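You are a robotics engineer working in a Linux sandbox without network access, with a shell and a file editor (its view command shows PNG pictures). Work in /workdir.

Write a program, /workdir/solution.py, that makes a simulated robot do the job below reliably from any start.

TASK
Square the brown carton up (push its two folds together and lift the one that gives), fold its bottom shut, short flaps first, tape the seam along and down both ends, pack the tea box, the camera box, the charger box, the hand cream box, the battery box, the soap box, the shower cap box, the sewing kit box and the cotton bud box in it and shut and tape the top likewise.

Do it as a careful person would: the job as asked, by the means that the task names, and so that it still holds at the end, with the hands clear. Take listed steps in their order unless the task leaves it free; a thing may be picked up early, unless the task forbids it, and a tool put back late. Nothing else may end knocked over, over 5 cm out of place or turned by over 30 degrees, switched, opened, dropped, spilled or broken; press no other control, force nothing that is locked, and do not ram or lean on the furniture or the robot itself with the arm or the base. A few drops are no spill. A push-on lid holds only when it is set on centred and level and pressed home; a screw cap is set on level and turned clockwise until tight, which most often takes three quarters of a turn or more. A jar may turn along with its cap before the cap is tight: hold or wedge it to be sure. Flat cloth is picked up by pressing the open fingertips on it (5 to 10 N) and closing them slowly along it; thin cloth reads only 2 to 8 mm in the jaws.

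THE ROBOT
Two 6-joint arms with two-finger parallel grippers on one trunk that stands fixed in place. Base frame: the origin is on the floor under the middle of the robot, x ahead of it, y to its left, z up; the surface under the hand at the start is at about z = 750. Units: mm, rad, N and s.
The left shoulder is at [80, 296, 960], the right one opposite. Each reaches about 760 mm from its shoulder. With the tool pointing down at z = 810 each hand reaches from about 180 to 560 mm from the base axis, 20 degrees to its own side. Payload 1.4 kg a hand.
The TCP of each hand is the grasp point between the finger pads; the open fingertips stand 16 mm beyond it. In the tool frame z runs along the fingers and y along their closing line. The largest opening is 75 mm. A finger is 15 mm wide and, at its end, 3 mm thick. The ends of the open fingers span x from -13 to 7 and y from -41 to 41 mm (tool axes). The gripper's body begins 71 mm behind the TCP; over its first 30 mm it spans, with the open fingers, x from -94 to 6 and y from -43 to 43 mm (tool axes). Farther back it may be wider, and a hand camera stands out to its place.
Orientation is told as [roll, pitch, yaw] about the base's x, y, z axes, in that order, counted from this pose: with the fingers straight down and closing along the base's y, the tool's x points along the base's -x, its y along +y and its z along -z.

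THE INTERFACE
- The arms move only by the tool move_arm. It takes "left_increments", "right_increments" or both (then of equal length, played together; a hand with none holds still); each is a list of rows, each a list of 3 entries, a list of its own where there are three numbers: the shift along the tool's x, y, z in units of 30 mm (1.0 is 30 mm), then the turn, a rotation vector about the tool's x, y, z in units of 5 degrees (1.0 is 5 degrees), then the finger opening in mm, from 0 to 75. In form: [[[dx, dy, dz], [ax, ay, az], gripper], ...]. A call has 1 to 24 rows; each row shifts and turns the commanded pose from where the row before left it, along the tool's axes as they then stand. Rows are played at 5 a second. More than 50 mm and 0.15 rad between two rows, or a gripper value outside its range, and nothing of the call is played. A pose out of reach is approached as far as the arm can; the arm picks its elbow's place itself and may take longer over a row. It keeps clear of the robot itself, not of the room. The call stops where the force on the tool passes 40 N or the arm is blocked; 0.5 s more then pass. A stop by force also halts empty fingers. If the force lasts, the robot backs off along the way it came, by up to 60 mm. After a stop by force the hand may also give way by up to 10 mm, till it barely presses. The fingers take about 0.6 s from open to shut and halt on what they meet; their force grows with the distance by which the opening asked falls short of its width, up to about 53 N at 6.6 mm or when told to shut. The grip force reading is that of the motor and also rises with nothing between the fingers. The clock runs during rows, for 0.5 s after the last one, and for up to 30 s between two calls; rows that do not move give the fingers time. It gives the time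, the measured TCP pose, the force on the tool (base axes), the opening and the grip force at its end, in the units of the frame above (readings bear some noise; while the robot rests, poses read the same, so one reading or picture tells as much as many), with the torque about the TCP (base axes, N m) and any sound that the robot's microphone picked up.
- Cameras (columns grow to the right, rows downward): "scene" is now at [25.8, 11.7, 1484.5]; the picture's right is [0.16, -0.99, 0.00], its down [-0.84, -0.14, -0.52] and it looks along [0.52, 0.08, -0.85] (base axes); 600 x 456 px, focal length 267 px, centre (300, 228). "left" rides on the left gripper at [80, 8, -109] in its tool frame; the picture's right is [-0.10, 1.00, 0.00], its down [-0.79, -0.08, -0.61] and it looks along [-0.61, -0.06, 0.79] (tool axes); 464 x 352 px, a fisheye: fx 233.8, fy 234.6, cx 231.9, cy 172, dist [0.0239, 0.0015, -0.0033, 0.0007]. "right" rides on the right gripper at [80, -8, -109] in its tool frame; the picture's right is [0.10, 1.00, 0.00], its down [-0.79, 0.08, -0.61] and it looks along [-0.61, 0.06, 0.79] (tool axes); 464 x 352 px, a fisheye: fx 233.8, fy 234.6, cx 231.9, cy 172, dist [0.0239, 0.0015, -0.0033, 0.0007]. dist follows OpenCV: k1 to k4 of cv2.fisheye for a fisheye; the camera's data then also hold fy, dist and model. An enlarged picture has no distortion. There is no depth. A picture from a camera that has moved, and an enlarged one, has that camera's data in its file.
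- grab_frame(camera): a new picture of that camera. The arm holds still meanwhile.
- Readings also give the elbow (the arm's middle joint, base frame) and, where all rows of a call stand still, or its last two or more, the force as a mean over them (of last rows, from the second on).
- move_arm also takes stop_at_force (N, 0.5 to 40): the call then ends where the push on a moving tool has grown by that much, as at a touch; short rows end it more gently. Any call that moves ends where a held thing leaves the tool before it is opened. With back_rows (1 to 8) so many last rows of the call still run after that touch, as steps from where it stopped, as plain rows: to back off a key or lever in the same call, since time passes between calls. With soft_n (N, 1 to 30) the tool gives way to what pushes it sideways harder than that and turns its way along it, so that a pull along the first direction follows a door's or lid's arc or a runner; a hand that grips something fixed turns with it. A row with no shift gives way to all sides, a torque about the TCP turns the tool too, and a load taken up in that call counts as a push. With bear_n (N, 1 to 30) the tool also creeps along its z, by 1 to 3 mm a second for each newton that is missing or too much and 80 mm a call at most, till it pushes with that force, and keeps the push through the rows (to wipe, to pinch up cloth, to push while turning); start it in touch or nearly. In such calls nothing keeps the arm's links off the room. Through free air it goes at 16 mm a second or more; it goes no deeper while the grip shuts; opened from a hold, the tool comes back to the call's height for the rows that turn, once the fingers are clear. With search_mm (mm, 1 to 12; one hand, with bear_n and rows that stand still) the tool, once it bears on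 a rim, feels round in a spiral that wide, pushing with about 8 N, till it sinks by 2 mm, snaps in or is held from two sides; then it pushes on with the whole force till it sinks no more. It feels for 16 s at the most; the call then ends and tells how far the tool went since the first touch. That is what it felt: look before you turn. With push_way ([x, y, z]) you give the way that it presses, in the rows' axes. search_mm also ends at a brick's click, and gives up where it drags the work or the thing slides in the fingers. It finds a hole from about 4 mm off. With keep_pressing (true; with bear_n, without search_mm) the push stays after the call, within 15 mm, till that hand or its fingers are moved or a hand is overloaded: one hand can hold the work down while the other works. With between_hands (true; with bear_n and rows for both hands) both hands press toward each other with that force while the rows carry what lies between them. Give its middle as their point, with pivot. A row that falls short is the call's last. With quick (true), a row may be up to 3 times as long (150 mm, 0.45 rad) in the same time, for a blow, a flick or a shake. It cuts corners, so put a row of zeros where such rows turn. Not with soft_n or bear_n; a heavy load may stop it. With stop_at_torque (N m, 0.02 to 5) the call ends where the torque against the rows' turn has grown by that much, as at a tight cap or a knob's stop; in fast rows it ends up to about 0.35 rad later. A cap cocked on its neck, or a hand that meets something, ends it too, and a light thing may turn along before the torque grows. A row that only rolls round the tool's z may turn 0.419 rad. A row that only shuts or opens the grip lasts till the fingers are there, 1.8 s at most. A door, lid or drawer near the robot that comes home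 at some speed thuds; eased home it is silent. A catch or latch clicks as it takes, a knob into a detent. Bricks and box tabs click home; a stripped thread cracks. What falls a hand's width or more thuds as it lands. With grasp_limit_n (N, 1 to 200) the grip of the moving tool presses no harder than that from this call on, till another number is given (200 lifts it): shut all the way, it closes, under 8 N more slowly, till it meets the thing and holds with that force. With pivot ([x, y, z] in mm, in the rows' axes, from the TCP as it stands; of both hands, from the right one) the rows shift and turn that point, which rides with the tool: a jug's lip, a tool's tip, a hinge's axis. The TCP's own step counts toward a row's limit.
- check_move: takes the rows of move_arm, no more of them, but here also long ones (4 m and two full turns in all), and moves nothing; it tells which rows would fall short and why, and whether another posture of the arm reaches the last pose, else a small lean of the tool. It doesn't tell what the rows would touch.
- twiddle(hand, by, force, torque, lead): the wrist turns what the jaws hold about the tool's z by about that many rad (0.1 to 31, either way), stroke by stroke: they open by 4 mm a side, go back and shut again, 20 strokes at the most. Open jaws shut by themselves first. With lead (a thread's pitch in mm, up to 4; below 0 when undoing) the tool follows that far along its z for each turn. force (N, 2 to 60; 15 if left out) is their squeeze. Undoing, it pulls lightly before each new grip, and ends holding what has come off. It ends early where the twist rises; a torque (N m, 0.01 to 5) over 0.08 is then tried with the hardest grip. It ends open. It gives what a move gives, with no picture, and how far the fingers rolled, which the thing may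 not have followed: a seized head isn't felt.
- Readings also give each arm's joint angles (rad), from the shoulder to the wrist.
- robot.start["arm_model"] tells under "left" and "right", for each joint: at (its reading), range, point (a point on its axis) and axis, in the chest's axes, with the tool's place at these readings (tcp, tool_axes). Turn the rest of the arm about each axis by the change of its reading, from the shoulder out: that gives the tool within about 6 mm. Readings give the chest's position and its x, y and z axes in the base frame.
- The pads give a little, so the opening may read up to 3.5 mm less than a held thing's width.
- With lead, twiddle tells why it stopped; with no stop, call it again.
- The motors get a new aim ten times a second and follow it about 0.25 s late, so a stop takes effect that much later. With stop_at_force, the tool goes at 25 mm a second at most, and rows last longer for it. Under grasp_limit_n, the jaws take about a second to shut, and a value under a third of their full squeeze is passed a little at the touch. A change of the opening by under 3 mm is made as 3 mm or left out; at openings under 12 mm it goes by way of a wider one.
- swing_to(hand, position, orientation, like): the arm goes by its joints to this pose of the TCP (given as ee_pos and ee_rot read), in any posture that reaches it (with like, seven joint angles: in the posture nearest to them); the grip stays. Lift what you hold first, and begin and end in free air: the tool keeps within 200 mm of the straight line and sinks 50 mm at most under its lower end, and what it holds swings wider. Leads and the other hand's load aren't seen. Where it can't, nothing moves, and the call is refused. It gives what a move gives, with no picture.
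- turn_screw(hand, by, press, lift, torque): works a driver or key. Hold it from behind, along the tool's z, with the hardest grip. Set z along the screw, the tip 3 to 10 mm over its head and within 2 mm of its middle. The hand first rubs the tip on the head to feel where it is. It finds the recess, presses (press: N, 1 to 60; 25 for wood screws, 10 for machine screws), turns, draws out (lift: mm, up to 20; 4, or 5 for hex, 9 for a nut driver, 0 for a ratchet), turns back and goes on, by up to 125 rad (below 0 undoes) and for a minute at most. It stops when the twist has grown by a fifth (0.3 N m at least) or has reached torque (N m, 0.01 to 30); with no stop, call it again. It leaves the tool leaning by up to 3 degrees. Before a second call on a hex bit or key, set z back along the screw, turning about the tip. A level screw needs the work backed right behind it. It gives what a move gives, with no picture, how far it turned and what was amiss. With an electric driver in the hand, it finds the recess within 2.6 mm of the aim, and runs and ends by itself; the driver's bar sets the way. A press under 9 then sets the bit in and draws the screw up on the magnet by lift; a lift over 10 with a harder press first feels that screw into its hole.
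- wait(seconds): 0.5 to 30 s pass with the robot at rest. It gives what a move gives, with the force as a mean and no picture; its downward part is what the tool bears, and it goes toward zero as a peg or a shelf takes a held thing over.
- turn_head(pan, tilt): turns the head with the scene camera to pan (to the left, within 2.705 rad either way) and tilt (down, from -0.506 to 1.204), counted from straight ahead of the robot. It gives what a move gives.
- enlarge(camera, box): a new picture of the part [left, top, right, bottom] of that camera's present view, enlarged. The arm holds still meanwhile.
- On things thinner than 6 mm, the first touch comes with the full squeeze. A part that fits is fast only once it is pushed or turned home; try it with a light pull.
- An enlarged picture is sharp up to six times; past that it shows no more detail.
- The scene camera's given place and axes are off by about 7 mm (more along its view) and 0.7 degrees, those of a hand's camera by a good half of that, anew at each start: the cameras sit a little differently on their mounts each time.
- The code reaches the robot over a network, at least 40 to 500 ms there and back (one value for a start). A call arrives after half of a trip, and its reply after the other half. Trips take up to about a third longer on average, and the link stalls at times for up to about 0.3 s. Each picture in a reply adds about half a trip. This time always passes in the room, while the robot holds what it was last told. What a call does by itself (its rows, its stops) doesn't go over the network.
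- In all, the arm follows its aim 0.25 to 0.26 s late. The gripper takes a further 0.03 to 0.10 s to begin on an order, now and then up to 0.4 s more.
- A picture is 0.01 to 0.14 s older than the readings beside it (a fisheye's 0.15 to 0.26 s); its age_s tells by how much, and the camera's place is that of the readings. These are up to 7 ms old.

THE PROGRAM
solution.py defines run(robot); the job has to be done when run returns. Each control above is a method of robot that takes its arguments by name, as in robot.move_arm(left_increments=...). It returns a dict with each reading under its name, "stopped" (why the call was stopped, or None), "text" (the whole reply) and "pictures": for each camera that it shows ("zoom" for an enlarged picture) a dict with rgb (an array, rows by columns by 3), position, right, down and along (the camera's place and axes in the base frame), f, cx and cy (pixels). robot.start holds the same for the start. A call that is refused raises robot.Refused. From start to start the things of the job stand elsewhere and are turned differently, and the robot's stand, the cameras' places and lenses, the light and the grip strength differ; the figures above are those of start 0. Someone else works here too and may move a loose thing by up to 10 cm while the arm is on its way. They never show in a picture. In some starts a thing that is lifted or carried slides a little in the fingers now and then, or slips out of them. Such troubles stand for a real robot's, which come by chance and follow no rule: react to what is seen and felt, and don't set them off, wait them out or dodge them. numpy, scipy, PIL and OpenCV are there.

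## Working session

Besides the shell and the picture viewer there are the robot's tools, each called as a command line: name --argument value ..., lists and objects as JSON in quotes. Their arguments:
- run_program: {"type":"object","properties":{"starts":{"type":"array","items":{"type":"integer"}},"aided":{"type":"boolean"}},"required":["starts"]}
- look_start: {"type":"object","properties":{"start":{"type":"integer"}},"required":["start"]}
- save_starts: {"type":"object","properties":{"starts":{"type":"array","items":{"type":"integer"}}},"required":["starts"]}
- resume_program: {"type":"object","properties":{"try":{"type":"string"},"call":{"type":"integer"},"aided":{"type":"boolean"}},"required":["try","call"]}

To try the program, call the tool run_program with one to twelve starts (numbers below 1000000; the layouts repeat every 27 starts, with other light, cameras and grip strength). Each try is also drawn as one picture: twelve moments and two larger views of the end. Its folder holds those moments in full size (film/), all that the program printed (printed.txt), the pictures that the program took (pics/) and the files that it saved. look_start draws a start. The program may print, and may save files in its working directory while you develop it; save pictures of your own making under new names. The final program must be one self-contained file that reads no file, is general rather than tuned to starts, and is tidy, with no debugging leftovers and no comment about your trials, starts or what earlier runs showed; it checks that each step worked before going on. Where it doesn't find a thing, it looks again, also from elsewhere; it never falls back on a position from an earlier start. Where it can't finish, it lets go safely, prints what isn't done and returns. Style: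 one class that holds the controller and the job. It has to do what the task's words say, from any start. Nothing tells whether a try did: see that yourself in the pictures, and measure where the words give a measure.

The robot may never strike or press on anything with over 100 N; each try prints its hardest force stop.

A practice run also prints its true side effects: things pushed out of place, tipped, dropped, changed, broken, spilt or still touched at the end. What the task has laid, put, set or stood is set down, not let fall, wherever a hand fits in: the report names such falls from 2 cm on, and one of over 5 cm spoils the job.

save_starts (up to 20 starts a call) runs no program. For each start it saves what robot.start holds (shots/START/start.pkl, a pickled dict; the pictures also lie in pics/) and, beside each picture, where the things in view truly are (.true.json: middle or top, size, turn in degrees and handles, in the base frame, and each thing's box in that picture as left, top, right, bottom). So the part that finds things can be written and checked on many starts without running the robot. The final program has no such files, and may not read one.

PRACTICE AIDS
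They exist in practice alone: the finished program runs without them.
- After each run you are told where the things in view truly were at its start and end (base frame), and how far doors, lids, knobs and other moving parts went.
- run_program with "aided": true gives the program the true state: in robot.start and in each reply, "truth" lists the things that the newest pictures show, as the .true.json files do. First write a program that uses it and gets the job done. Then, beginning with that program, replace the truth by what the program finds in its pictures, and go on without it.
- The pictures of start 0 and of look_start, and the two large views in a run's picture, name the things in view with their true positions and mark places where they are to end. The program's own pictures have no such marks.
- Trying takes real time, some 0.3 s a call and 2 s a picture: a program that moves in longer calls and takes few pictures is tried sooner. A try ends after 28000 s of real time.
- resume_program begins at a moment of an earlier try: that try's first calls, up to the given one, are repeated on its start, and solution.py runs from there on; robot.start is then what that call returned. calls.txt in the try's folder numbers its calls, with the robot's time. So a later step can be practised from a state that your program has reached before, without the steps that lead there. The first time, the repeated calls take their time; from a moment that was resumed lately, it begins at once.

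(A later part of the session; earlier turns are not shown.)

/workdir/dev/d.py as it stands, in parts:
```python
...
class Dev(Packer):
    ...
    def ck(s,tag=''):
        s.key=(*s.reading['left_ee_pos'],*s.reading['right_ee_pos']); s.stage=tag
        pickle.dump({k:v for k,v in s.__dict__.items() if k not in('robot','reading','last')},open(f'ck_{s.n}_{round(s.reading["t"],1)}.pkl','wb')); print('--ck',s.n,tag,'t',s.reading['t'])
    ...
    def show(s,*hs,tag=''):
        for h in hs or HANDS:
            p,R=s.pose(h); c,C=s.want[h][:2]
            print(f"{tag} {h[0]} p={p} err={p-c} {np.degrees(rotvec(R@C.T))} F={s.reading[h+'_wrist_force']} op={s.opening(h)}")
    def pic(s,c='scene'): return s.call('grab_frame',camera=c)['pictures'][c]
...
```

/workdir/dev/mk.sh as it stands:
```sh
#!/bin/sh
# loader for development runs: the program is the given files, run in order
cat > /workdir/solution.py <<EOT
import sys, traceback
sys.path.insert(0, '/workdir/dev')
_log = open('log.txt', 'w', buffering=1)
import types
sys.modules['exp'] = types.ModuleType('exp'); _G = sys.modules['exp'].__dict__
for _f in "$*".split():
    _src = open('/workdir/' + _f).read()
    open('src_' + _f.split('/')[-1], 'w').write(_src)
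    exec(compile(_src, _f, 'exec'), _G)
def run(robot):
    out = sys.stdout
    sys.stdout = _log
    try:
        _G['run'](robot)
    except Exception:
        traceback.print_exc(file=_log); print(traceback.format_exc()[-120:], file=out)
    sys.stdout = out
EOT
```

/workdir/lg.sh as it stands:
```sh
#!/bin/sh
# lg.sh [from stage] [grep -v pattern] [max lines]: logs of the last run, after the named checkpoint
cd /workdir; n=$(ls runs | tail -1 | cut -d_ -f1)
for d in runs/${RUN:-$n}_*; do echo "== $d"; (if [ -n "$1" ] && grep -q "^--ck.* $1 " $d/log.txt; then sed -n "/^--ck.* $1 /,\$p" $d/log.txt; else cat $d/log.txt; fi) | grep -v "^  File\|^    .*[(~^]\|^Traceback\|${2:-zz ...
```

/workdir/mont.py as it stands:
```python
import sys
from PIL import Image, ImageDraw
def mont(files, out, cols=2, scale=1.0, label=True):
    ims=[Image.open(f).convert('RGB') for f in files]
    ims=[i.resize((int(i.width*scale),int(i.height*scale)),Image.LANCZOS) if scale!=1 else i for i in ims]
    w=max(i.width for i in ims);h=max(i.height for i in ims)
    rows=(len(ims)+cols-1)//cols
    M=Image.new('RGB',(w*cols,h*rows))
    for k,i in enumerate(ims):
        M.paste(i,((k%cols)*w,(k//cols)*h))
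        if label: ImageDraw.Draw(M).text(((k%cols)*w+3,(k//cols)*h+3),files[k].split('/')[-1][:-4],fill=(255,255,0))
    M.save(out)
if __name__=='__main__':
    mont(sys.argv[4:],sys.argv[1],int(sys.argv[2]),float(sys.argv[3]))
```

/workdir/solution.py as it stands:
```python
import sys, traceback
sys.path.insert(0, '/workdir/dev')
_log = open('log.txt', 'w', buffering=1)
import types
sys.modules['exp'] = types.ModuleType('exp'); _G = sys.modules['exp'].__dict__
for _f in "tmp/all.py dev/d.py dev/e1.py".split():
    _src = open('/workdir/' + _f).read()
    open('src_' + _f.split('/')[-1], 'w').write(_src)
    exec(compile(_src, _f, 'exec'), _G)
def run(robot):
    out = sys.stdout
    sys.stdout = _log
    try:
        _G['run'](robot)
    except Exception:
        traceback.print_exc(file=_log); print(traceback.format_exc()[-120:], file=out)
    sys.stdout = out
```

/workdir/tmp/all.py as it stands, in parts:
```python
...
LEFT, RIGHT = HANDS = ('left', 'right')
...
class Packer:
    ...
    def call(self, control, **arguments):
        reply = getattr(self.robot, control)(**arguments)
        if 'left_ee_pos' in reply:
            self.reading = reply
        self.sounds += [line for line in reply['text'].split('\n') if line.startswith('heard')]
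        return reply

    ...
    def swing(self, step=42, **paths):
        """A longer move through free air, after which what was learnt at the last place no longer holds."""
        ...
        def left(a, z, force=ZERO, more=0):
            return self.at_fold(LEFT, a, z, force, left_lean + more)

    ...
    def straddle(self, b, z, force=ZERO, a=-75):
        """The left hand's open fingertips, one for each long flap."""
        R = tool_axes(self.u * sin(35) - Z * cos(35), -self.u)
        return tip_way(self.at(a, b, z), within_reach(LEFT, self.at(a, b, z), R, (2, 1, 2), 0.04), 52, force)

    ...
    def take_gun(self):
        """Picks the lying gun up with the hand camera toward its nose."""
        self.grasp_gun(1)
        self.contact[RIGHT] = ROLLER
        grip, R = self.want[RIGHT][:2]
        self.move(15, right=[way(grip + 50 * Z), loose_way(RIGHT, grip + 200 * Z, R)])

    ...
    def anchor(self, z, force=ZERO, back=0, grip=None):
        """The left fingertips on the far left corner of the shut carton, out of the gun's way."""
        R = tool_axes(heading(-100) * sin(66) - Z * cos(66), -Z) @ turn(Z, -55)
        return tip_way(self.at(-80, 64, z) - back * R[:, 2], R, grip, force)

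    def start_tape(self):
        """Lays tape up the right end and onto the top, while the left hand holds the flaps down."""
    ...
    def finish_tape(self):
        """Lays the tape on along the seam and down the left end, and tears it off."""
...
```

```bash
cd /workdir && sed -n 70,88p runs/119_start1000/log.txt | cut -c1-150; echo; sed -n '/^--ck.* packed/,$p' runs/119_start1002/log.txt | head -32 | cut -c1-150;  echo; sed -n '/^--ck.* packed/,$p' runs/119_start1006/log.txt | head -28 | cut -c1-150; echo; sed -n '/^--ck.* long2/,$p' runs/119_start1007/log.txt | head -22 | cut -c1-150; echo; sed -n '/^--ck.* long2/,$p' runs/119_start1011/log.txt | head -12 | cut -c1-150
```

```text
l tip=[-39.  26. -56.] err=[-1.  0.  2.] op=61.0 
  in: | tea  -54,20,23 y-1 t90
375 camer l grasp c=5 pitch=80 at=[521. 299. 772.] d=[ 3. -3.  0.],-1 sc=1.9 true=[ 7. -8.  1.],1 tilt=0
    err pick [ 0. -1. -4.] op 49.5
382 carton 419 -25 1 90 -35 -31 1 0 S q=0.92 err=[ 4. -3.] 1.4 sh-2 lb90 lt-37 rt-36
l tip=[ 29.  34. -61.] err=[-1.  2.  3.] op=49.5 
  in: | tea  -54,19,22 y-1 t90 | came 27,28,21 y-1 t5
396 charg l grasp c=14 pitch=58 at=[618. 206. 767.] d=[ 5. -2.  2.],-1 sc=0.8 true=[ 7. -6.  2.],-1 tilt=0
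403 charg l grasp c=14 pitch=58 at=[618. 206. 767.] d=[ 4. -1.  0.],-1 sc=0.8 true=[ 6. -6.  0.],-1 tilt=0
410 charg l grasp c=14 pitch=58 at=[618. 206. 767.] d=[ 5. -0.  0.],0 sc=0.8 true=[ 7. -5.  0.],0 tilt=0
417 charg l grasp c=14 pitch=58 at=[618. 206. 767.] d=[ 4. -0.  1.],-0 sc=0.7 true=[ 6. -5.  1.],-1 tilt=0
424 charg l grasp c=14 pitch=58 at=[618. 206. 767.] d=[ 5. -0.  0.],-1 sc=0.8 true=[ 7. -5.  0.],-1 tilt=0
431 charg l grasp c=14 pitch=58 at=[618. 206. 767.] d=[ 6.  4. -4.],11 sc=0.8 true=[ 8. -1. -4.],11 tilt=0
438 charg l grasp c=14 pitch=58 at=[618. 206. 767.] d=[4. 0. 1.],-0 sc=0.8 true=[ 6. -4.  1.],-0 tilt=0
445 charg l grasp c=14 pitch=58 at=[618. 206. 767.] d=[ 4. -1.  1.],0 sc=0.8 true=[ 6. -5.  1.],0 tilt=0
452 charg l grasp c=14 pitch=58 at=[618. 206. 767.] d=[ 3. -0. -1.],-1 sc=0.9 true=[ 5. -5. -1.],-1 tilt=0
459 charg l grasp c=14 pitch=58 at=[618. 207. 767.] d=[4. 0. 0.],-0 sc=0.8 true=[ 6. -4.  0.],0 tilt=0
TROUBLE 463 pack:1920
Trouble: cannot pack the charger box

--ck 610 packed t 999.2
618 carton 512 -142 5 90 0 0 4 -3 S q=0.91 err=[-1. -6.] -0.3 sh-2
--ck 618 moved t 1014.6
626 carton 514 -132 6 90 3 6 2 -4 S q=0.87 err=[-6. -1.] 1.9 sh-2 Bb90 rb90 rt7
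635 carton 514 -133 7 90 17 8 3 -4 S q=0.88 err=[-5. -2.] 2.0 sh-2 rb90 rt7
--ck 635 creased2 t 1049.1
644 carton 517 -156 9 90 85 85 2 -2 S q=0.87 err=[-6. -3.] 2.1 sh-2 lb90 lt89
--ck 644 short2 t 1064.3
657 carton 514 -162 11 90 90 90 1 91 S q=0.86 err=[-1. -6.] 0.4 sh-2 ft90 lt90 rb90 rt90
664 carton 463 -174 31 90 90 90 36 90 S q=0.91 err=[-1. -5.] 0.2 sh-2 Bt40 ft90 lt90 rb90 rt90
669 carton 463 -173 31 90 90 90 87 91 S q=0.96 err=[-1. -4.] 0.4 sh-2 Bb90 Bt90 ft90 lb90 lt90
--ck 669 long2 t 1117.7
673 gun [ 348. -648.] 18 m=0.60 None
681 roller [0.8 2.3 7.4] m=0.99 seen [162.    7.9  33.3]
685 lays ['snap', 'rip'] snap, rip l tip=[-70.  -5.  12.] err=[ 4. -6.  5.] op=53.0 r tip=[134.   1.  -5.] err=[-0.  1.  1.] op=21.8 
687 lays ['rip', 'rip'] rip, rip l tip=[-70.  -5.  12.] err=[ 4. -6.  5.] op=53.0 r tip=[40. -0. 20.] err=[ 5. -0.  1.] op=21.8 
693 lays ['rip', 'rip', 'rip', 'rip', 'rip'] rip, rip rip, rip, rip l tip=[-80.  63.  13.] err=[ 0. -1.  3.] op=0.0 r tip=[-111.   -2.   17.] err=[ 1.
695 lays ['rip', 'snap', 'rip'] rip, snap, rip l tip=[-80.  62.  13.] err=[ 0. -2.  3.] op=0.0 r tip=[-137.   -1.  -49.] err=[-0. -1.  1.] op=21.8 
709 carton 815 -159 24 90 90 90 89 92 S q=0.00 err=[ 436. -521.] -66.1 sh-2 Bt90 ft90 lt90 rt90 snap, thud, thud
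710 carton 919 -50 14 90 90 90 92 89 S q=0.00 err=[ 540. -412.] -76.3 sh-2 Bt90 ft90 lt90 rt90
711 carton 922 -46 10 90 90 90 92 88 S q=0.00 err=[ 543. -408.] -79.7 sh-2 Bt90 ft90 lt90 rt90
712 carton 952 -39 6 90 84 90 92 100 S q=0.00 err=[ 572. -402.] -83.7 sh-2 Bt90 ft90 lt90 rt90
TROUBLE 712 <lambda>:1962 close:1483 tape:1464 see_standing:843 see_carton:835
Trouble: cannot make out the carton
721 carton 661 -176 76 90 -36 -36 2 -2 S q=0.00 err=[ 282. -539.] -14.6 sh-2 Bt90 ft90 lt90 rt90
722 carton 948 -254 77 90 -53 -110 11 -3 S q=0.00 err=[ 569. -616.] -13.1 sh-2 Bt90 ft90 lt90 rt90
723 carton 920 -208 -7 90 -9 34 -42 59 S q=0.00 err=[ 541. -571.] -96.7 sh2 Bt90 ft90 lt90 rt90
724 carton 922 -209 -7 90 20 37 -39 49 S q=0.00 err=[ 543. -571.] -97.3 sh2 Bt90 ft90 lt90 rt90
TROUBLE 724 see_anew:854 see_squared:847 see_carton:835
Trouble: cannot make out the carton
733 carton 790 -167 41 90 81 90 81 72 S q=0.00 err=[ 411. -529.] -49.4 sh-2 Bt90 ft90 lt90 rt90
734 carton 918 -207 -6 90 -13 34 -37 48 S q=0.00 err=[ 539. -570.] -96.2 sh2 Bt90 ft90 lt90 rt90

--ck 554 packed t 945.8
560 carton 515 -143 4 90 0 0 1 -2 S q=0.79 err=[ 3. -6.] -1.0 sh-2
562 carton 516 -145 7 90 0 0 0 -2 S q=0.83 err=[ 3. -6.] -0.7 sh-2
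--ck 562 moved t 961.2
570 carton 523 -137 8 90 2 6 -1 0 S q=0.84 err=[ 4. -1.] 0.9 sh-2 rt8
580 carton 516 -146 8 90 14 7 0 -3 S q=0.84 err=[-0. -3.] 1.7 sh-2 rt8
--ck 580 creased2 t 996.5
587 carton 520 -176 9 90 85 85 2 -1 S q=0.74 err=[-2. -3.] 1.7 sh-2 Bb90 fb90 lb90 lt7
--ck 587 short2 t 1009.9
TEXT 592 the right forearm leant on something, up to 5 N
STOP 594 stopped in row 5 (left hand): the held thing left the tool; the commanded pose is now the measured one
603 carton 499 -238 0 90 90 90 2 89 S q=0.69 err=[ 2. -7.] -0.1 sh-2 fb90 rb90 rt65
604 carton 498 -236 1 90 90 90 3 79 S q=0.79 err=[ 2. -6.] 0.1 sh-2 fb90 rb90 rt65
STOP 609 stopped in row 6 (left hand): the held thing left the tool; the commanded pose is now the measured one
614 carton 496 -284 1 90 90 90 40 90 S q=0.81 err=[ 1. -5.] -0.2 sh-2 Bb90 fb90 lb90 lt7
615 carton 497 -285 1 90 90 90 40 90 S q=0.76 err=[ 1. -6.] -0.4 sh-2 Bb90 fb90 lb90 lt7
621 carton 518 -294 -2 90 90 90 91 89 S q=0.84 err=[ 1. -5.] -0.4 sh-2 lt27 rt50
--ck 621 long2 t 1070.6
625 gun [ 403. -596.] 25 m=0.72 err=[-4. -6.] 1 tilt=0
635 roller [0.4 2.5 5.9] m=0.99 seen [161.4   5.3  34.1]
639 lays ['nothing'] l tip=[-41. -55.  56.] err=[ 42. -31.  49.] op=53.5 r tip=[133.   2.  -6.] err=[-1.  2.  0.] op=21.8 
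641 lays ['nothing'] l tip=[-52. -47.  56.] err=[ 31. -22.  49.] op=53.5 r tip=[113. -50. -22.] err=[ 78. -50. -41.] op=22.1 
644 roller [ 5.4 11.9  8.8] m=0.88 seen [158.5   1.6  27. ]
647 lays ['rip'] rip l tip=[-52. -46.  56.] err=[ 31. -22.  49.] op=53.5 r tip=[132.   0.  -6.] err=[-2.  0.  0.] op=21.8 
649 lays ['nothing'] l tip=[-52. -46.  56.] err=[ 31. -22.  49.] op=53.5 r tip=[123. -54. -23.] err=[ 88. -54. -42.] op=22.1 
653 roller [-0.  0. -0.] m=-0.00 seen [177.6  -7.9  42.3]
658 roller [-0.  0. -0.] m=-0.00 seen [203.2 -11.6  37.9]
663 roller [-0.  0.  0.] m=-0.00 seen [157.1 -10.   38.1]

--ck 804 long2 t 1271.4
808 gun [ 377. -611.] 26 m=0.77 err=[11.  6.] 2 tilt=0
820 roller [-0.  0. -0.] m=-0.00 seen [165.2  -0.4  31.5]
823 roller [-0.  0. -0.] m=-0.00 seen [195.3  -0.3  33.5]
827 roller [-0.  0. -0.] m=-0.00 seen [144.7  -1.9  33.8]
TROUBLE 827 <lambda>:1962 close:1483 tape:1459 start_tape:1417 see_roller:1399
Trouble: cannot see the roller of the tape gun
842 carton 461 -187 26 90 87 85 47 55 S q=0.95 err=[3. 1.] 1.0 sh-2 Bb90 Bt52 ft53 lt89 rb90 rt89
848 carton 460 -189 26 90 90 90 86 89 S q=0.97 err=[ 2. -1.] 0.9 sh-2 Bb90 Bt90 fb90 ft90 lb90 lt90
852 gun [ 397. -616.] 25 m=0.82 err=[11.  6.] 1 tilt=0
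863 roller [ 0.8  0.6 -5.1] m=1.00 seen [161.3  -9.8  26.2]
867 lays ['rip'] rip l tip=[-83.   1.   9.] err=[-7. -1.  2.] op=51.5 r tip=[134.   3.  -3.] err=[-0.  3.  3.] op=21.8 
869 lays ['rip', 'rip'] rip, rip l tip=[-83.   1.   9.] err=[-6. -1.  2.] op=51.7 r tip=[38.  1. 18.] err=[ 3.  1. -1.] op=21.8 
875 lays ['rip', 'rip', 'rip', 'rip', 'rip'] rip, rip rip, rip, rip l tip=[-80.  65.   5.] err=[-0.  1. -5.] op=0.0 r tip=[-113.    3.   17.] err=[-1.
877 lays ['rip', 'snap', 'rip'] rip, snap, rip l tip=[-80.  65.   5.] err=[-0.  1. -5.] op=0.0 r tip=[-137.    2.  -51.] err=[-0.  2. -1.] op=21.8 
891 carton 554 -38 44 90 90 90 81 83 S q=0.84 err=[0. 2.] 0.4 sh-2 Bt90 lt90 rt90 snap, thud
892 carton 554 -38 44 90 90 90 80 84 S q=0.86 err=[0. 2.] 0.3 sh-2 Bt90 lt90 rt90
893 tape heard True covered 1.00
TROUBLE 893 <lambda>:1962 close:1483 tape:1470
Trouble: the tape does not cover the seam and both ends
902 carton 554 -38 44 90 -19 -42 15 34 S q=0.85 err=[0. 2.] 0.3 sh-2 Bt90 lt90 rt90
TROUBLE 907 <lambda>:1962 close:1480 fold_long_flaps:1325 pinch_long_flap:1309 check_pinch:1156

--ck 671 long2 t 1370.2
675 gun [ 351. -646.] 21 m=0.72 err=[-6. -0.] 2 tilt=0
687 roller [0.5 2.  8.1] m=0.99 seen [162.6   7.9  35.7]
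691 lays ['snap', 'rip'] snap, rip l tip=[-78.  -0.   7.] err=[-4. -2. -0.] op=53.0 r tip=[134.   1.  -6.] err=[0. 1. 0.] op=21.8 
693 lays ['rip', 'rip'] rip, rip l tip=[-78.   0.   7.] err=[-4. -2. -0.] op=53.0 r tip=[40. -2. 19.] err=[ 5. -2. -0.] op=21.8 
699 lays ['rip', 'rip', 'rip', 'rip', 'rip'] rip, rip, rip rip, rip l tip=[-80.  64.   6.] err=[ 0.  0. -4.] op=0.0 r tip=[-109.   -3.   17.] err=[ 3.
701 lays ['rip', 'snap', 'rip'] rip, snap, rip l tip=[-79.  64.   6.] err=[ 1.  0. -4.] op=0.0 r tip=[-138.   -1.  -49.] err=[-1. -1.  1.] op=21.8 
715 carton 545 37 48 90 90 90 86 89 S q=0.89 err=[-1. -1.] 0.2 sh-2 Bt90 ft90 lb90 lt90 snap
716 carton 541 41 49 90 90 90 80 84 S q=0.88 err=[-6.  3.] 1.6 sh-2 Bt90 ft90 lb90 lt90
717 tape heard True covered 1.00
TROUBLE 717 <lambda>:1962 close:1483 tape:1470
Trouble: the tape does not cover the seam and both ends
```

```bash
cd /workdir; for d in runs/119_start10{00,02,06,07,09,11}; do grep -A2 "lays" $d/log.txt | grep -B1 " carton " | cut -c1-140 | head -2; done; grep "carton" runs/118*/log.txt | cut -c1-140
```

```text
293 lays ['rip'] rip l tip=[-81.  65.  13.] err=[-1.  1.  3.] op=0.0 r tip=[-138.   -0.  -47.] err=[-1. -0.  3.] op=21.8 
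307 carton 428 -140 31 88 90 90 83 86 S q=0.86 err=[ 4. -1.] -0.1 sh-0 Bb90 fb90 lb90 rb90 snap
327 lays ['rip'] rip l tip=[-79.  65.  13.] err=[1. 1. 3.] op=0.0 r tip=[-138.   -1.  -49.] err=[-1. -1.  1.] op=21.8 
341 carton 435 -144 31 88 90 90 82 86 S q=0.83 err=[ 0. -2.] 0.2 sh0 Bb90 fb90 lb90 rb90 snap
274 lays ['rip'] rip l tip=[-79.  66.  15.] err=[1. 2. 5.] op=0.0 r tip=[-138.   -1.  -49.] err=[-1. -1.  1.] op=21.8 
288 carton 410 -140 29 88 90 90 82 84 S q=0.84 err=[ 4. -2.] -0.4 sh0 Bb90 fb90 lb90 rb90 snap
373 lays ['rip'] rip l tip=[-79.  61.   5.] err=[ 1. -3. -5.] op=0.0 r tip=[-137.    2.  -49.] err=[0. 2. 1.] op=21.8 
387 carton 452 -167 27 89 90 90 83 85 S q=0.84 err=[5. 1.] 0.3 sh1 Bb90 fb90 lb90 rb90 snap
329 lays ['rip'] rip l tip=[-81.  64.   8.] err=[-1.  0. -2.] op=0.0 r tip=[-137.    0.  -46.] err=[0. 0. 4.] op=21.8 
343 carton 421 -151 27 88 90 90 81 84 S q=0.88 err=[ 4. -4.] 0.2 sh0 Bb90 fb90 lb90 rb90 snap
306 lays ['rip'] rip l tip=[-81.  64.   7.] err=[-1.  0. -3.] op=0.0 r tip=[-138.    2.  -51.] err=[-1.  2. -1.] op=21.8 
320 carton 413 -152 27 89 90 90 84 84 S q=0.88 err=[1. 1.] 0.5 sh1 Bb90 fb90 lb90 rb90 snap
```

```bash
cd /workdir
cat > dev/e2.py <<'E'
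def run(robot):
    s=Dev(robot,'auto'); s.squared=s.taped=True; s.quiet=1
    s.take_gun(); s.start_tape()
    mv=Dev.move
    def move(s,*a,**k):
        if s.n>N[0]+5 and 'left' in k and isinstance(k['left'],list):
            for w in k['left']: mv(s,*a,left=w); s.pic('left')
        else: mv(s,*a,**k)
    N=[s.n]; Dev.move=move; s.tr=2
    s.finish_tape()
E
dev/mk.sh tmp/all.py dev/d.py dev/e2.py
```

```text
(no output)
```

resume_program --try "runs/114_start9" --call 560 --aided true

```text
start 9: the program ran to its end; ended at 1029 s after 50 calls; force stops 0; side effects: post gun is still touched; picture: runs/120_start9/film.png
truly, at the start (base frame, mm): brown carton middle [420.0, -10.0, 752.0], turned -90.0 degrees; tea box middle [588.0, 198.0, 773.0], turned -50.0 degrees; brown carton inside top [375.0, -10.0, 838.0], turned -90.0 degrees; camera box middle [323.0, 307.0, 772.0], turned -158.0 degrees; charger box middle [486.0, 357.0, 767.0], turned -8.0 degrees; hand cream box middle [483.0, 153.0, 768.0], turned -87.0 degrees; battery box middle [618.0, 22.0, 764.0], turned -7.0 degrees; soap box middle [413.0, 247.0, 762.0], turned -106.0 degrees; shower cap box middle [615.0, 120.0, 762.0], turned 176.0 degrees; sewing kit box middle [577.0, 310.0, 760.0], turned -114.0 degrees; cotton bud box middle [613.0, -201.0, 761.0], turned -121.0 degrees; brown carton front bottom flap middle [326.0, -10.0, 752.0], turned to 0.0 degrees (shut 90.0, open 0.0); brown carton back bottom flap middle [326.0, -180.0, 762.0], turned to 0.0 degrees (shut 90.0, open 0.0); brown carton left bottom flap middle [330.0, 25.0, 759.0], turned to 0.0 degrees (shut 90.0, open 0.0); brown carton back wall middle [420.0, -180.0, 762.0], turned to 178.0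 degrees (shut 90.0, open 0.0); brown carton left wall middle [420.0, 25.0, 759.0], turned to 2.0 degrees (shut 90.0, open 0.0)
truly, at the end (base frame, mm): brown carton middle [610.0, 86.0, 802.0], turned -36.0 degrees; brown carton inside top [559.0, 16.0, 758.0], turned -36.0 degrees; blue tape gun middle [344.0, 29.0, 1062.0], turned -47.0 degrees; brown carton left top flap middle [497.0, 62.0, 849.0], turned to 90.0 degrees (shut 90.0, open 0.0); brown carton left wall middle [461.0, 87.0, 802.0], turned to 89.0 degrees (shut 90.0, open 0.0); brown carton back top flap middle [535.0, -21.0, 853.0], turned to 89.8 degrees (shut 90.0, open 0.0); brown carton front top flap middle [584.0, 51.0, 853.0], turned to 90.2 degrees (shut 90.0, open 0.0); brown carton back wall middle [509.0, -56.0, 802.0], turned to 91.0 degrees (shut 90.0, open 0.0); brown carton left bottom flap middle [497.0, 62.0, 755.0], turned to 89.7 degrees (shut 90.0, open 0.0); brown carton right top flap middle [623.0, -32.0, 849.0], turned to 90.0 degrees (shut 90.0, open 0.0); brown carton front bottom flap middle [584.0, 51.0, 752.0], turned to 90.0 degrees (shut 90.0, open 0.0)
truly, parts that move: brown carton front bottom flap turns from 90 (shut) to 0 (open) degrees: 0 at the start, 0 to 90 on the way, 90 at the end; brown carton back bottom flap turns from 90 (shut) to 0 (open) degrees: 0 at the start, 0 to 0 on the way, 0 at the end; brown carton left bottom flap turns from 90 (shut) to 0 (open) degrees: 0 at the start, 0 to 89.7 on the way, 89.7 at the end; brown carton back wall turns from 90 (shut) to 0 (open) degrees: 178 at the start, 90.9 to 178 on the way, 91 at the end; brown carton left wall turns from 90 (shut) to 0 (open) degrees: 2 at the start, 2 to 89.1 on the way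, 89 at the end; brown carton left top flap turns from 90 (shut) to 0 (open) degrees: 90 at the start, 90 to 90 on the way, 90 at the end; brown carton back top flap turns from 90 (shut) to 0 (open) degrees: 89.7 at the start, 89.7 to 89.8 on the way, 89.8 at the end; brown carton front top flap turns from 90 (shut) to 0 (open) degrees: 90.3 at the start, 90.2 to 90.3 on the way, 90.2 at the end
```

```bash
cd /workdir && ./lg.sh "" "" 34; ls runs/120*/pics/*png | tail -12
```

```text
== runs/120_start9
564 gun [ 407. -597.] 30 m=0.59 err=[-14. -12.] 0 tilt=0
572 roller [-0.4  1.5 15.4] m=0.97 seen [164.   16.5  35.6]
576 lays ['snap', 'rip'] snap, rip l tip=[-75.  -8.  10.] err=[ 0. -8.  3.] op=53.0 r tip=[135.  -1.  -7.] err=[ 1. -1. -1.] op=21.8 
578 lays ['rip', 'rip'] rip, rip l tip=[-75.  -8.  10.] err=[ 0. -8.  3.] op=53.0 r tip=[42. -1. 20.] err=[ 7. -1.  1.] op=21.8 
579 move L -199,31,70 e1,1,0 F0,-1,-1 o53
   mid=468,-155,802 y32 phi270 r-0 sh89 Bt90 ft90 lt90 rt90
581 move L -107,89,67 e0,1,1 F-8,-11,-1 o0
   mid=468,-155,802 y32 phi270 r-0 sh89 Bt90 ft90 lt90 rt90
583 move L -78,63,25 e2,-1,0 F-2,-1,2 o0
   mid=468,-155,802 y32 phi270 r-0 sh89 Bt90 ft90 lt90 rt90
585 move L -77,63,16 e3,-1,6 F3,3,2 o0
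   mid=468,-155,802 y32 phi270 r-0 sh89 Bt90 ft90 lt90 rt90
588 move L -78,64,9 e2,0,-1 F-1,-1,18 o0
   mid=468,-155,802 y32 phi270 r-0 sh89 Bt90 ft90 lb90 lt90 rt90
592 lays ['rip', 'rip', 'rip', 'rip'] rip, rip, rip rip l tip=[-78.  64.   9.] err=[ 2.  0. -1.] op=0.0 r tip=[-108.   -3.   17.] err=[ 4. -3. -2.] op
593 move R -141,1,-8 e-4,1,0 F-7,2,-5 o22 rip
   mid=468,-155,802 y32 phi270 r-0 sh89 Bt90 ft90 lt90 rt90
595 lays ['rip', 'snap', 'rip'] rip, snap, rip l tip=[-78.  64.   9.] err=[ 2.  0. -1.] op=0.0 r tip=[-137.   -2.  -52.] err=[-0. -2. -2.] op=21.8 
596 move R -159,0,-41 e1,0,1 F1,0,-7 o22
   mid=468,-155,802 y32 phi270 r-0 sh89 Bt90 ft90 lt90 rt90
598 move L -77,63,15 e3,-1,5 F1,2,2 o0
   mid=468,-155,802 y32 phi270 r-0 sh89 Bt90 ft90 lt90 rt90
601 move L -79,61,23 e1,-3,-1 F3,1,-2 o20
   mid=470,-154,802 y31 phi270 r0 sh89 Bt90 ft90 lt90 rt90
604 move L -102,80,41 e-2,-2,-26 F-3,-5,-6 o20
   mid=483,-117,813 y32 phi262 r0 sh89 Bt90 ft90 lt90 rt90
607 move L -502,133,178 e1,-3,1 F3,3,3 o20 snap, thud
   mid=560,15,802 y54 phi270 r-0 sh89 Bt90 fb90 ft90 lb90 lt90 rt90
609 move R -170,1,78 e0,1,3 F0,-1,-8 o22
   mid=560,15,802 y54 phi270 r0 sh89 Bt90 fb90 ft90 lb90 lt90 rt90
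runs/120_start9/pics/647_zoom.png
runs/120_start9/pics/648_left.png
runs/120_start9/pics/653_zoom.png
runs/120_start9/pics/656_zoom.png
runs/120_start9/pics/658_zoom.png
runs/120_start9/pics/659_left.png
runs/120_start9/pics/661_zoom.png
runs/120_start9/pics/662_left.png
runs/120_start9/pics/664_zoom.png
runs/120_start9/pics/665_left.png
runs/120_start9/pics/667_zoom.png
runs/120_start9/pics/669_zoom.png
```

```bash
cd /workdir/runs/120_start9/pics && python3 /workdir/mont.py /workdir/tmp/a.png 3 0.85 648_left.png 653_zoom.png 658_zoom.png 662_left.png 665_left.png 667_zoom.png
```

```text
(no output)
```

View /workdir/tmp/a.png

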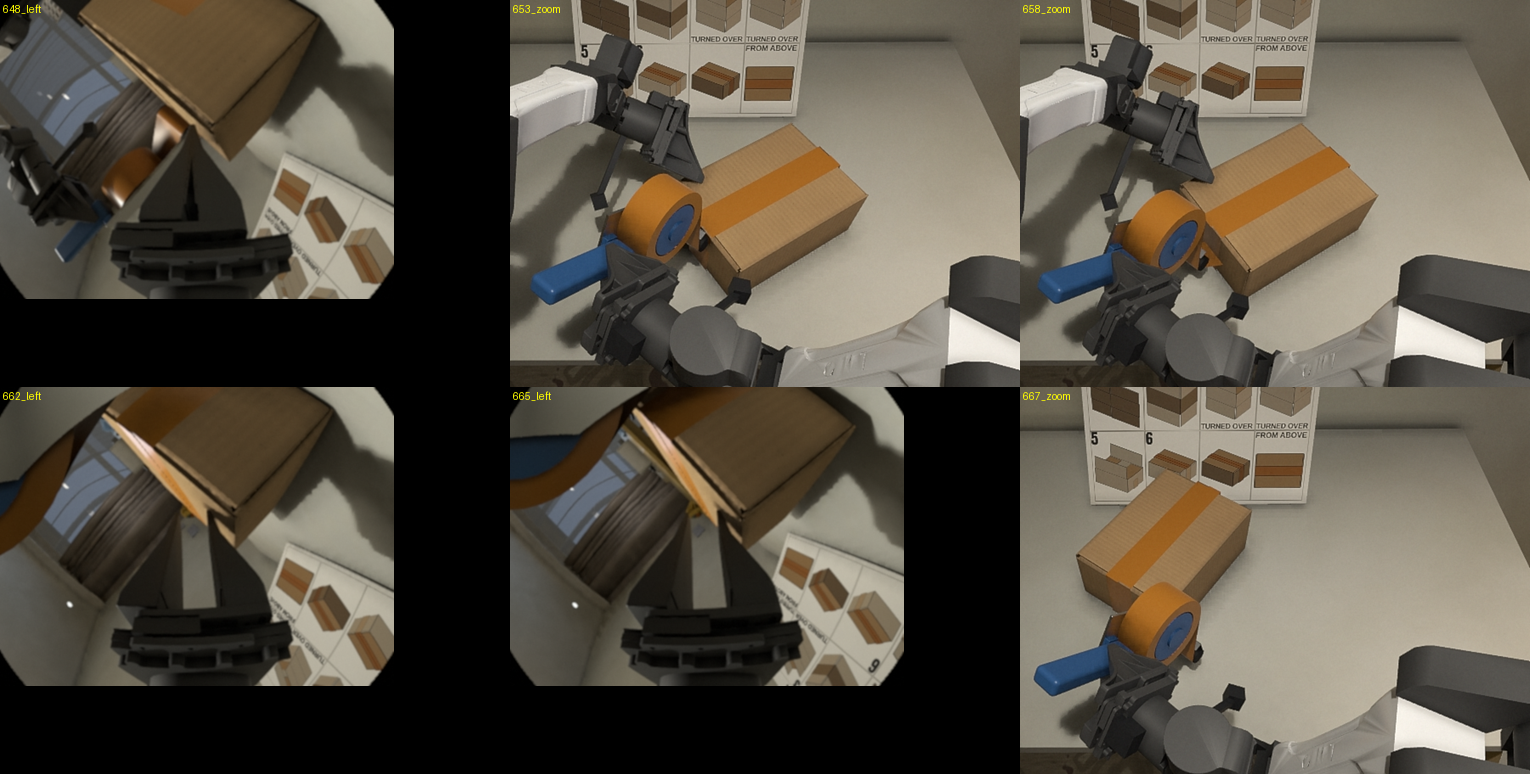

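```bash
cd /workdir/runs/120_start9/pics && ls | grep png | tail -22 | head -10 | tr '\n' ' '; python3 -c "
import cv2,numpy as np,glob
o=[]
for f in sorted(glob.glob('*left.png'))[-6:]:
    im=cv2.imread(f)[110:200,190:290]; o.append(cv2.resize(np.clip(im*1.7,0,255).astype(np.uint8),None,fx=4,fy=4,interpolation=cv2.INTER_CUBIC))
cv2.imwrite('/workdir/tmp/a.png',np.vstack([np.hstack(o[:3]),np.hstack(o[3:])]))"
```

```text
618_zoom.png 622_right.png 630_zoom.png 638_zoom.png 640_zoom.png 642_zoom.png 644_zoom.png 645_left.png 647_zoom.png 648_left.png Traceback (most recent call last):
  File "<string>", line 6, in <module>
    cv2.imwrite('/workdir/tmp/a.png',np.vstack([np.hstack(o[:3]),np.hstack(o[3:])]))
                                     ~~~~~~~~~^^^^^^^^^^^^^^^^^^^^^^^^^^^^^^^^^^^^^
    return _nx.concatenate(arrs, 0, dtype=dtype, casting=casting)
           ~~~~~~~~~~~~~~~^^^^^^^^^^^^^^^^^^^^^^^^^^^^^^^^^^^^^^^
ValueError: all the input array dimensions except for the concatenation axis must match exactly, but along dimension 1, the array at index 0 has size 1200 and the array at index 1 has size 800
```

View /workdir/tmp/a.png

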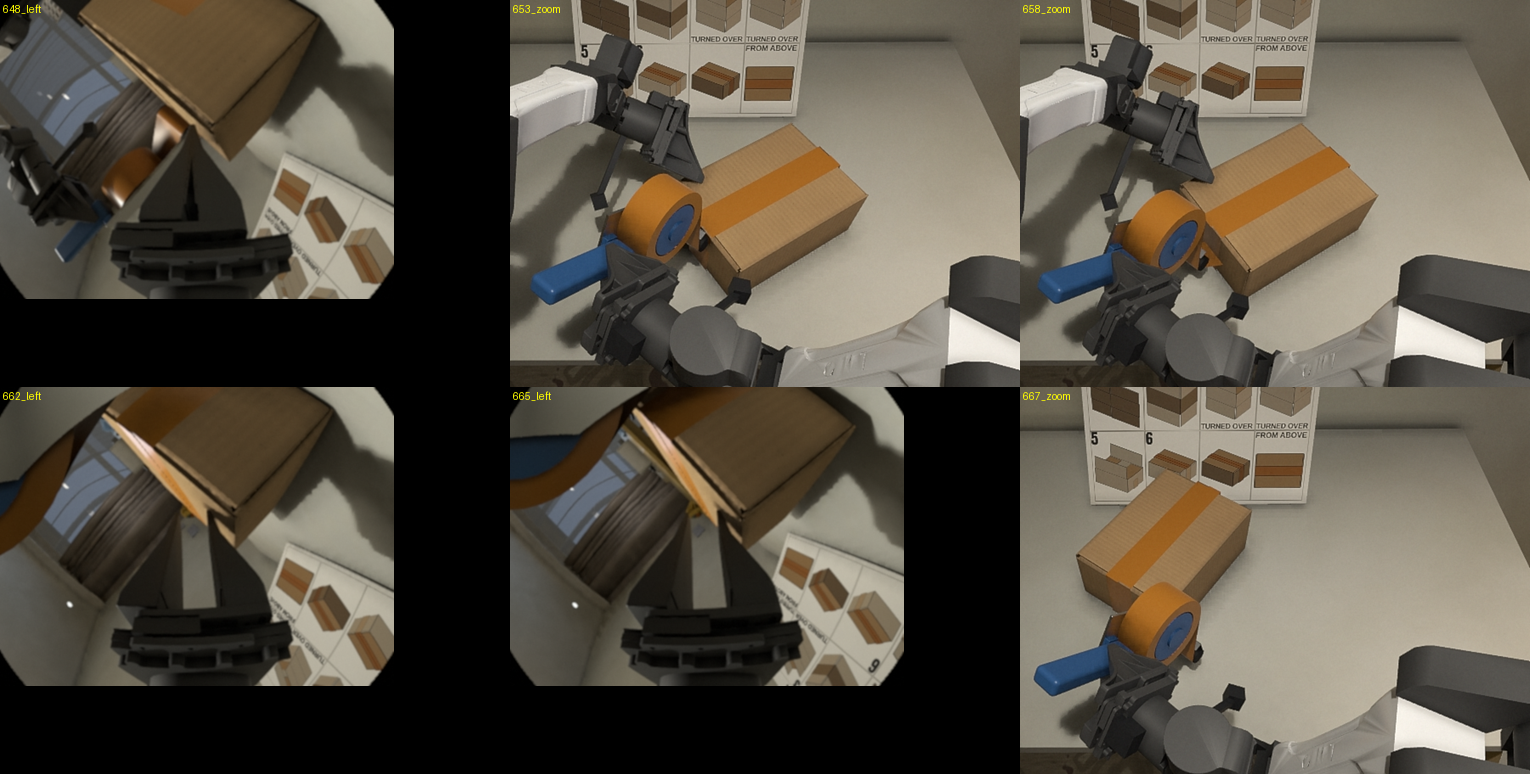

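```bash
cd /workdir && cat > dev/e2.py <<'E'
def run(robot):
    s=Dev(robot,'auto'); s.squared=s.taped=True; s.quiet=1
    s.take_gun(); s.start_tape()
    s.move(left=[s.straddle(0, 7), s.straddle(0, 50), s.straddle(30, 70, a=-200)])
    s.swing(left=s.anchor(50, back=40, grip=0)); s.move(left=s.anchor(25)); s.ck('anch')
    for F in 8,11,14,17,20:
        s.tr=1; s.move(12, left=[s.anchor(10), s.anchor(10, -F * Z)]); s.call('wait',seconds=4); s.show(LEFT)
        s.tr=2; s.move(left=[s.anchor(10), s.anchor(45)])
E
dev/mk.sh tmp/all.py dev/d.py dev/e2.py
```

```text
(no output)
```

resume_program --try "runs/114_start9" --call 560 --aided true

```text
start 9: the program ran to its end; ended at 1042 s after 42 calls; force stops 0; side effects: post carton front top is still touched; post gun is still touched; picture: runs/121_start9/film.png
truly, at the start (base frame, mm): brown carton middle [420.0, -10.0, 752.0], turned -90.0 degrees; tea box middle [588.0, 198.0, 773.0], turned -50.0 degrees; brown carton inside top [375.0, -10.0, 838.0], turned -90.0 degrees; camera box middle [323.0, 307.0, 772.0], turned -158.0 degrees; charger box middle [486.0, 357.0, 767.0], turned -8.0 degrees; hand cream box middle [483.0, 153.0, 768.0], turned -87.0 degrees; battery box middle [618.0, 22.0, 764.0], turned -7.0 degrees; soap box middle [413.0, 247.0, 762.0], turned -106.0 degrees; shower cap box middle [615.0, 120.0, 762.0], turned 176.0 degrees; sewing kit box middle [577.0, 310.0, 760.0], turned -114.0 degrees; cotton bud box middle [613.0, -201.0, 761.0], turned -121.0 degrees; brown carton front bottom flap middle [326.0, -10.0, 752.0], turned to 0.0 degrees (shut 90.0, open 0.0); brown carton back bottom flap middle [326.0, -180.0, 762.0], turned to 0.0 degrees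 (shut 90.0, open 0.0); brown carton left bottom flap middle [330.0, 25.0, 759.0], turned to 0.0 degrees (shut 90.0, open 0.0); brown carton back wall middle [420.0, -180.0, 762.0], turned to 178.0 degrees (shut 90.0, open 0.0); brown carton left wall middle [420.0, 25.0, 759.0], turned to 2.0 degrees (shut 90.0, open 0.0)
truly, at the end (base frame, mm): brown carton middle [539.0, -107.0, 802.0], turned -57.0 degrees; blue tape gun middle [504.0, -201.0, 1015.0], turned -71.0 degrees; brown carton left top flap middle [425.0, -88.0, 849.0], turned to 90.0 degrees (shut 90.0, open 0.0); brown carton front top flap middle [503.0, -130.0, 853.0], turned to 90.3 degrees (shut 90.0, open 0.0); brown carton left wall middle [401.0, -52.0, 802.0], turned to 89.0 degrees (shut 90.0, open 0.0); brown carton back top flap middle [431.0, -179.0, 853.0], turned to 89.8 degrees (shut 90.0, open 0.0); brown carton right top flap middle [509.0, -221.0, 849.0], turned to 90.0 degrees (shut 90.0, open 0.0); brown carton back wall middle [394.0, -202.0, 802.0], turned to 91.0 degrees (shut 90.0, open 0.0); carton leaflet middle [809.0, -45.0, 883.0], turned -90.0 degrees
truly, parts that move: brown carton front bottom flap turns from 90 (shut) to 0 (open) degrees: 0 at the start, 0 to 0 on the way, 0 at the end; brown carton back bottom flap turns from 90 (shut) to 0 (open) degrees: 0 at the start, 0 to 0 on the way, 0 at the end; brown carton left bottom flap turns from 90 (shut) to 0 (open) degrees: 0 at the start, 0 to 0 on the way, 0 at the end; brown carton back wall turns from 90 (shut) to 0 (open) degrees: 178 at the start, 90.9 to 178 on the way, 91 at the end; brown carton left wall turns from 90 (shut) to 0 (open) degrees: 2 at the start, 2 to 89.1 on the way, 89 at the end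; brown carton left top flap turns from 90 (shut) to 0 (open) degrees: 90 at the start, 90 to 90 on the way, 90 at the end; brown carton back top flap turns from 90 (shut) to 0 (open) degrees: 89.7 at the start, 89.7 to 89.9 on the way, 89.8 at the end; brown carton front top flap turns from 90 (shut) to 0 (open) degrees: 90.3 at the start, 90.3 to 90.3 on the way, 90.3 at the end
```

```bash
cd /workdir && ./lg.sh "anch" "" 34
```

```text
== runs/121_start9
--ck 582 anch t 1000.0
583 run L -79,64,12 e1,0,2 F1,3,10 o0 rip
 l p=[479.4 -42.6 867.5] err=[ 0.2 -0.5  2. ] [0.1 0.2 0.2] F=[2.5, 0.9, 9.8] op=0.0
585 run L -81,63,41 e-1,-1,-4 F5,4,-1 o0
   mid=468,-155,802 y32 phi270 r-0 sh89 Bt90 ft90 lt90 rt90
587 run L -78,65,11 e2,1,1 F-2,0,12 o0
 l p=[480.9 -42.8 866.5] err=[ 1.8 -0.7  0.9] [ 0.6 -0.1  0.4] F=[-2.3, 1.4, 12.6] op=0.0
589 run L -79,63,38 e1,-1,-7 F0,0,-2 o0
   mid=468,-155,802 y32 phi270 r-0 sh89 Bt90 ft90 lt90 rt90
591 run L -78,65,10 e2,1,0 F0,3,17 o0
 l p=[481.  -43.7 865.3] err=[ 1.9 -1.5 -0.2] [ 0.4 -0.1  0.6] F=[3.3, -0.2, 16.3] op=0.0
593 run L -80,62,39 e0,-2,-6 F4,3,-3 o0
   mid=468,-155,802 y32 phi270 r-0 sh89 Bt90 ft90 lt90 rt90
595 run L -80,64,9 e0,0,-1 F2,3,18 o0
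 l p=[479.1 -42.3 864.5] err=[ 0.  -0.2 -1. ] [0.6 0.3 0.4] F=[2.0, 0.3, 18.6] op=0.0
597 run L -82,63,36 e-2,-1,-9 F-1,-2,-4 o0
   mid=468,-155,802 y32 phi270 r-0 sh89 Bt90 ft90 lt90 rt90
599 run L -79,65,7 e1,1,-3 F-2,-1,21 o0
 l p=[479.9 -42.3 862.7] err=[ 0.8 -0.2 -2.8] [ 1.  -0.1  0.5] F=[-1.1, 1.4, 21.3] op=0.0
601 run L -81,65,15 e-1,1,-30 F-4,-6,-7 o0
   mid=467,-154,802 y33 phi270 r-0 sh89 Bt90 ft90 lt90 rt90
```

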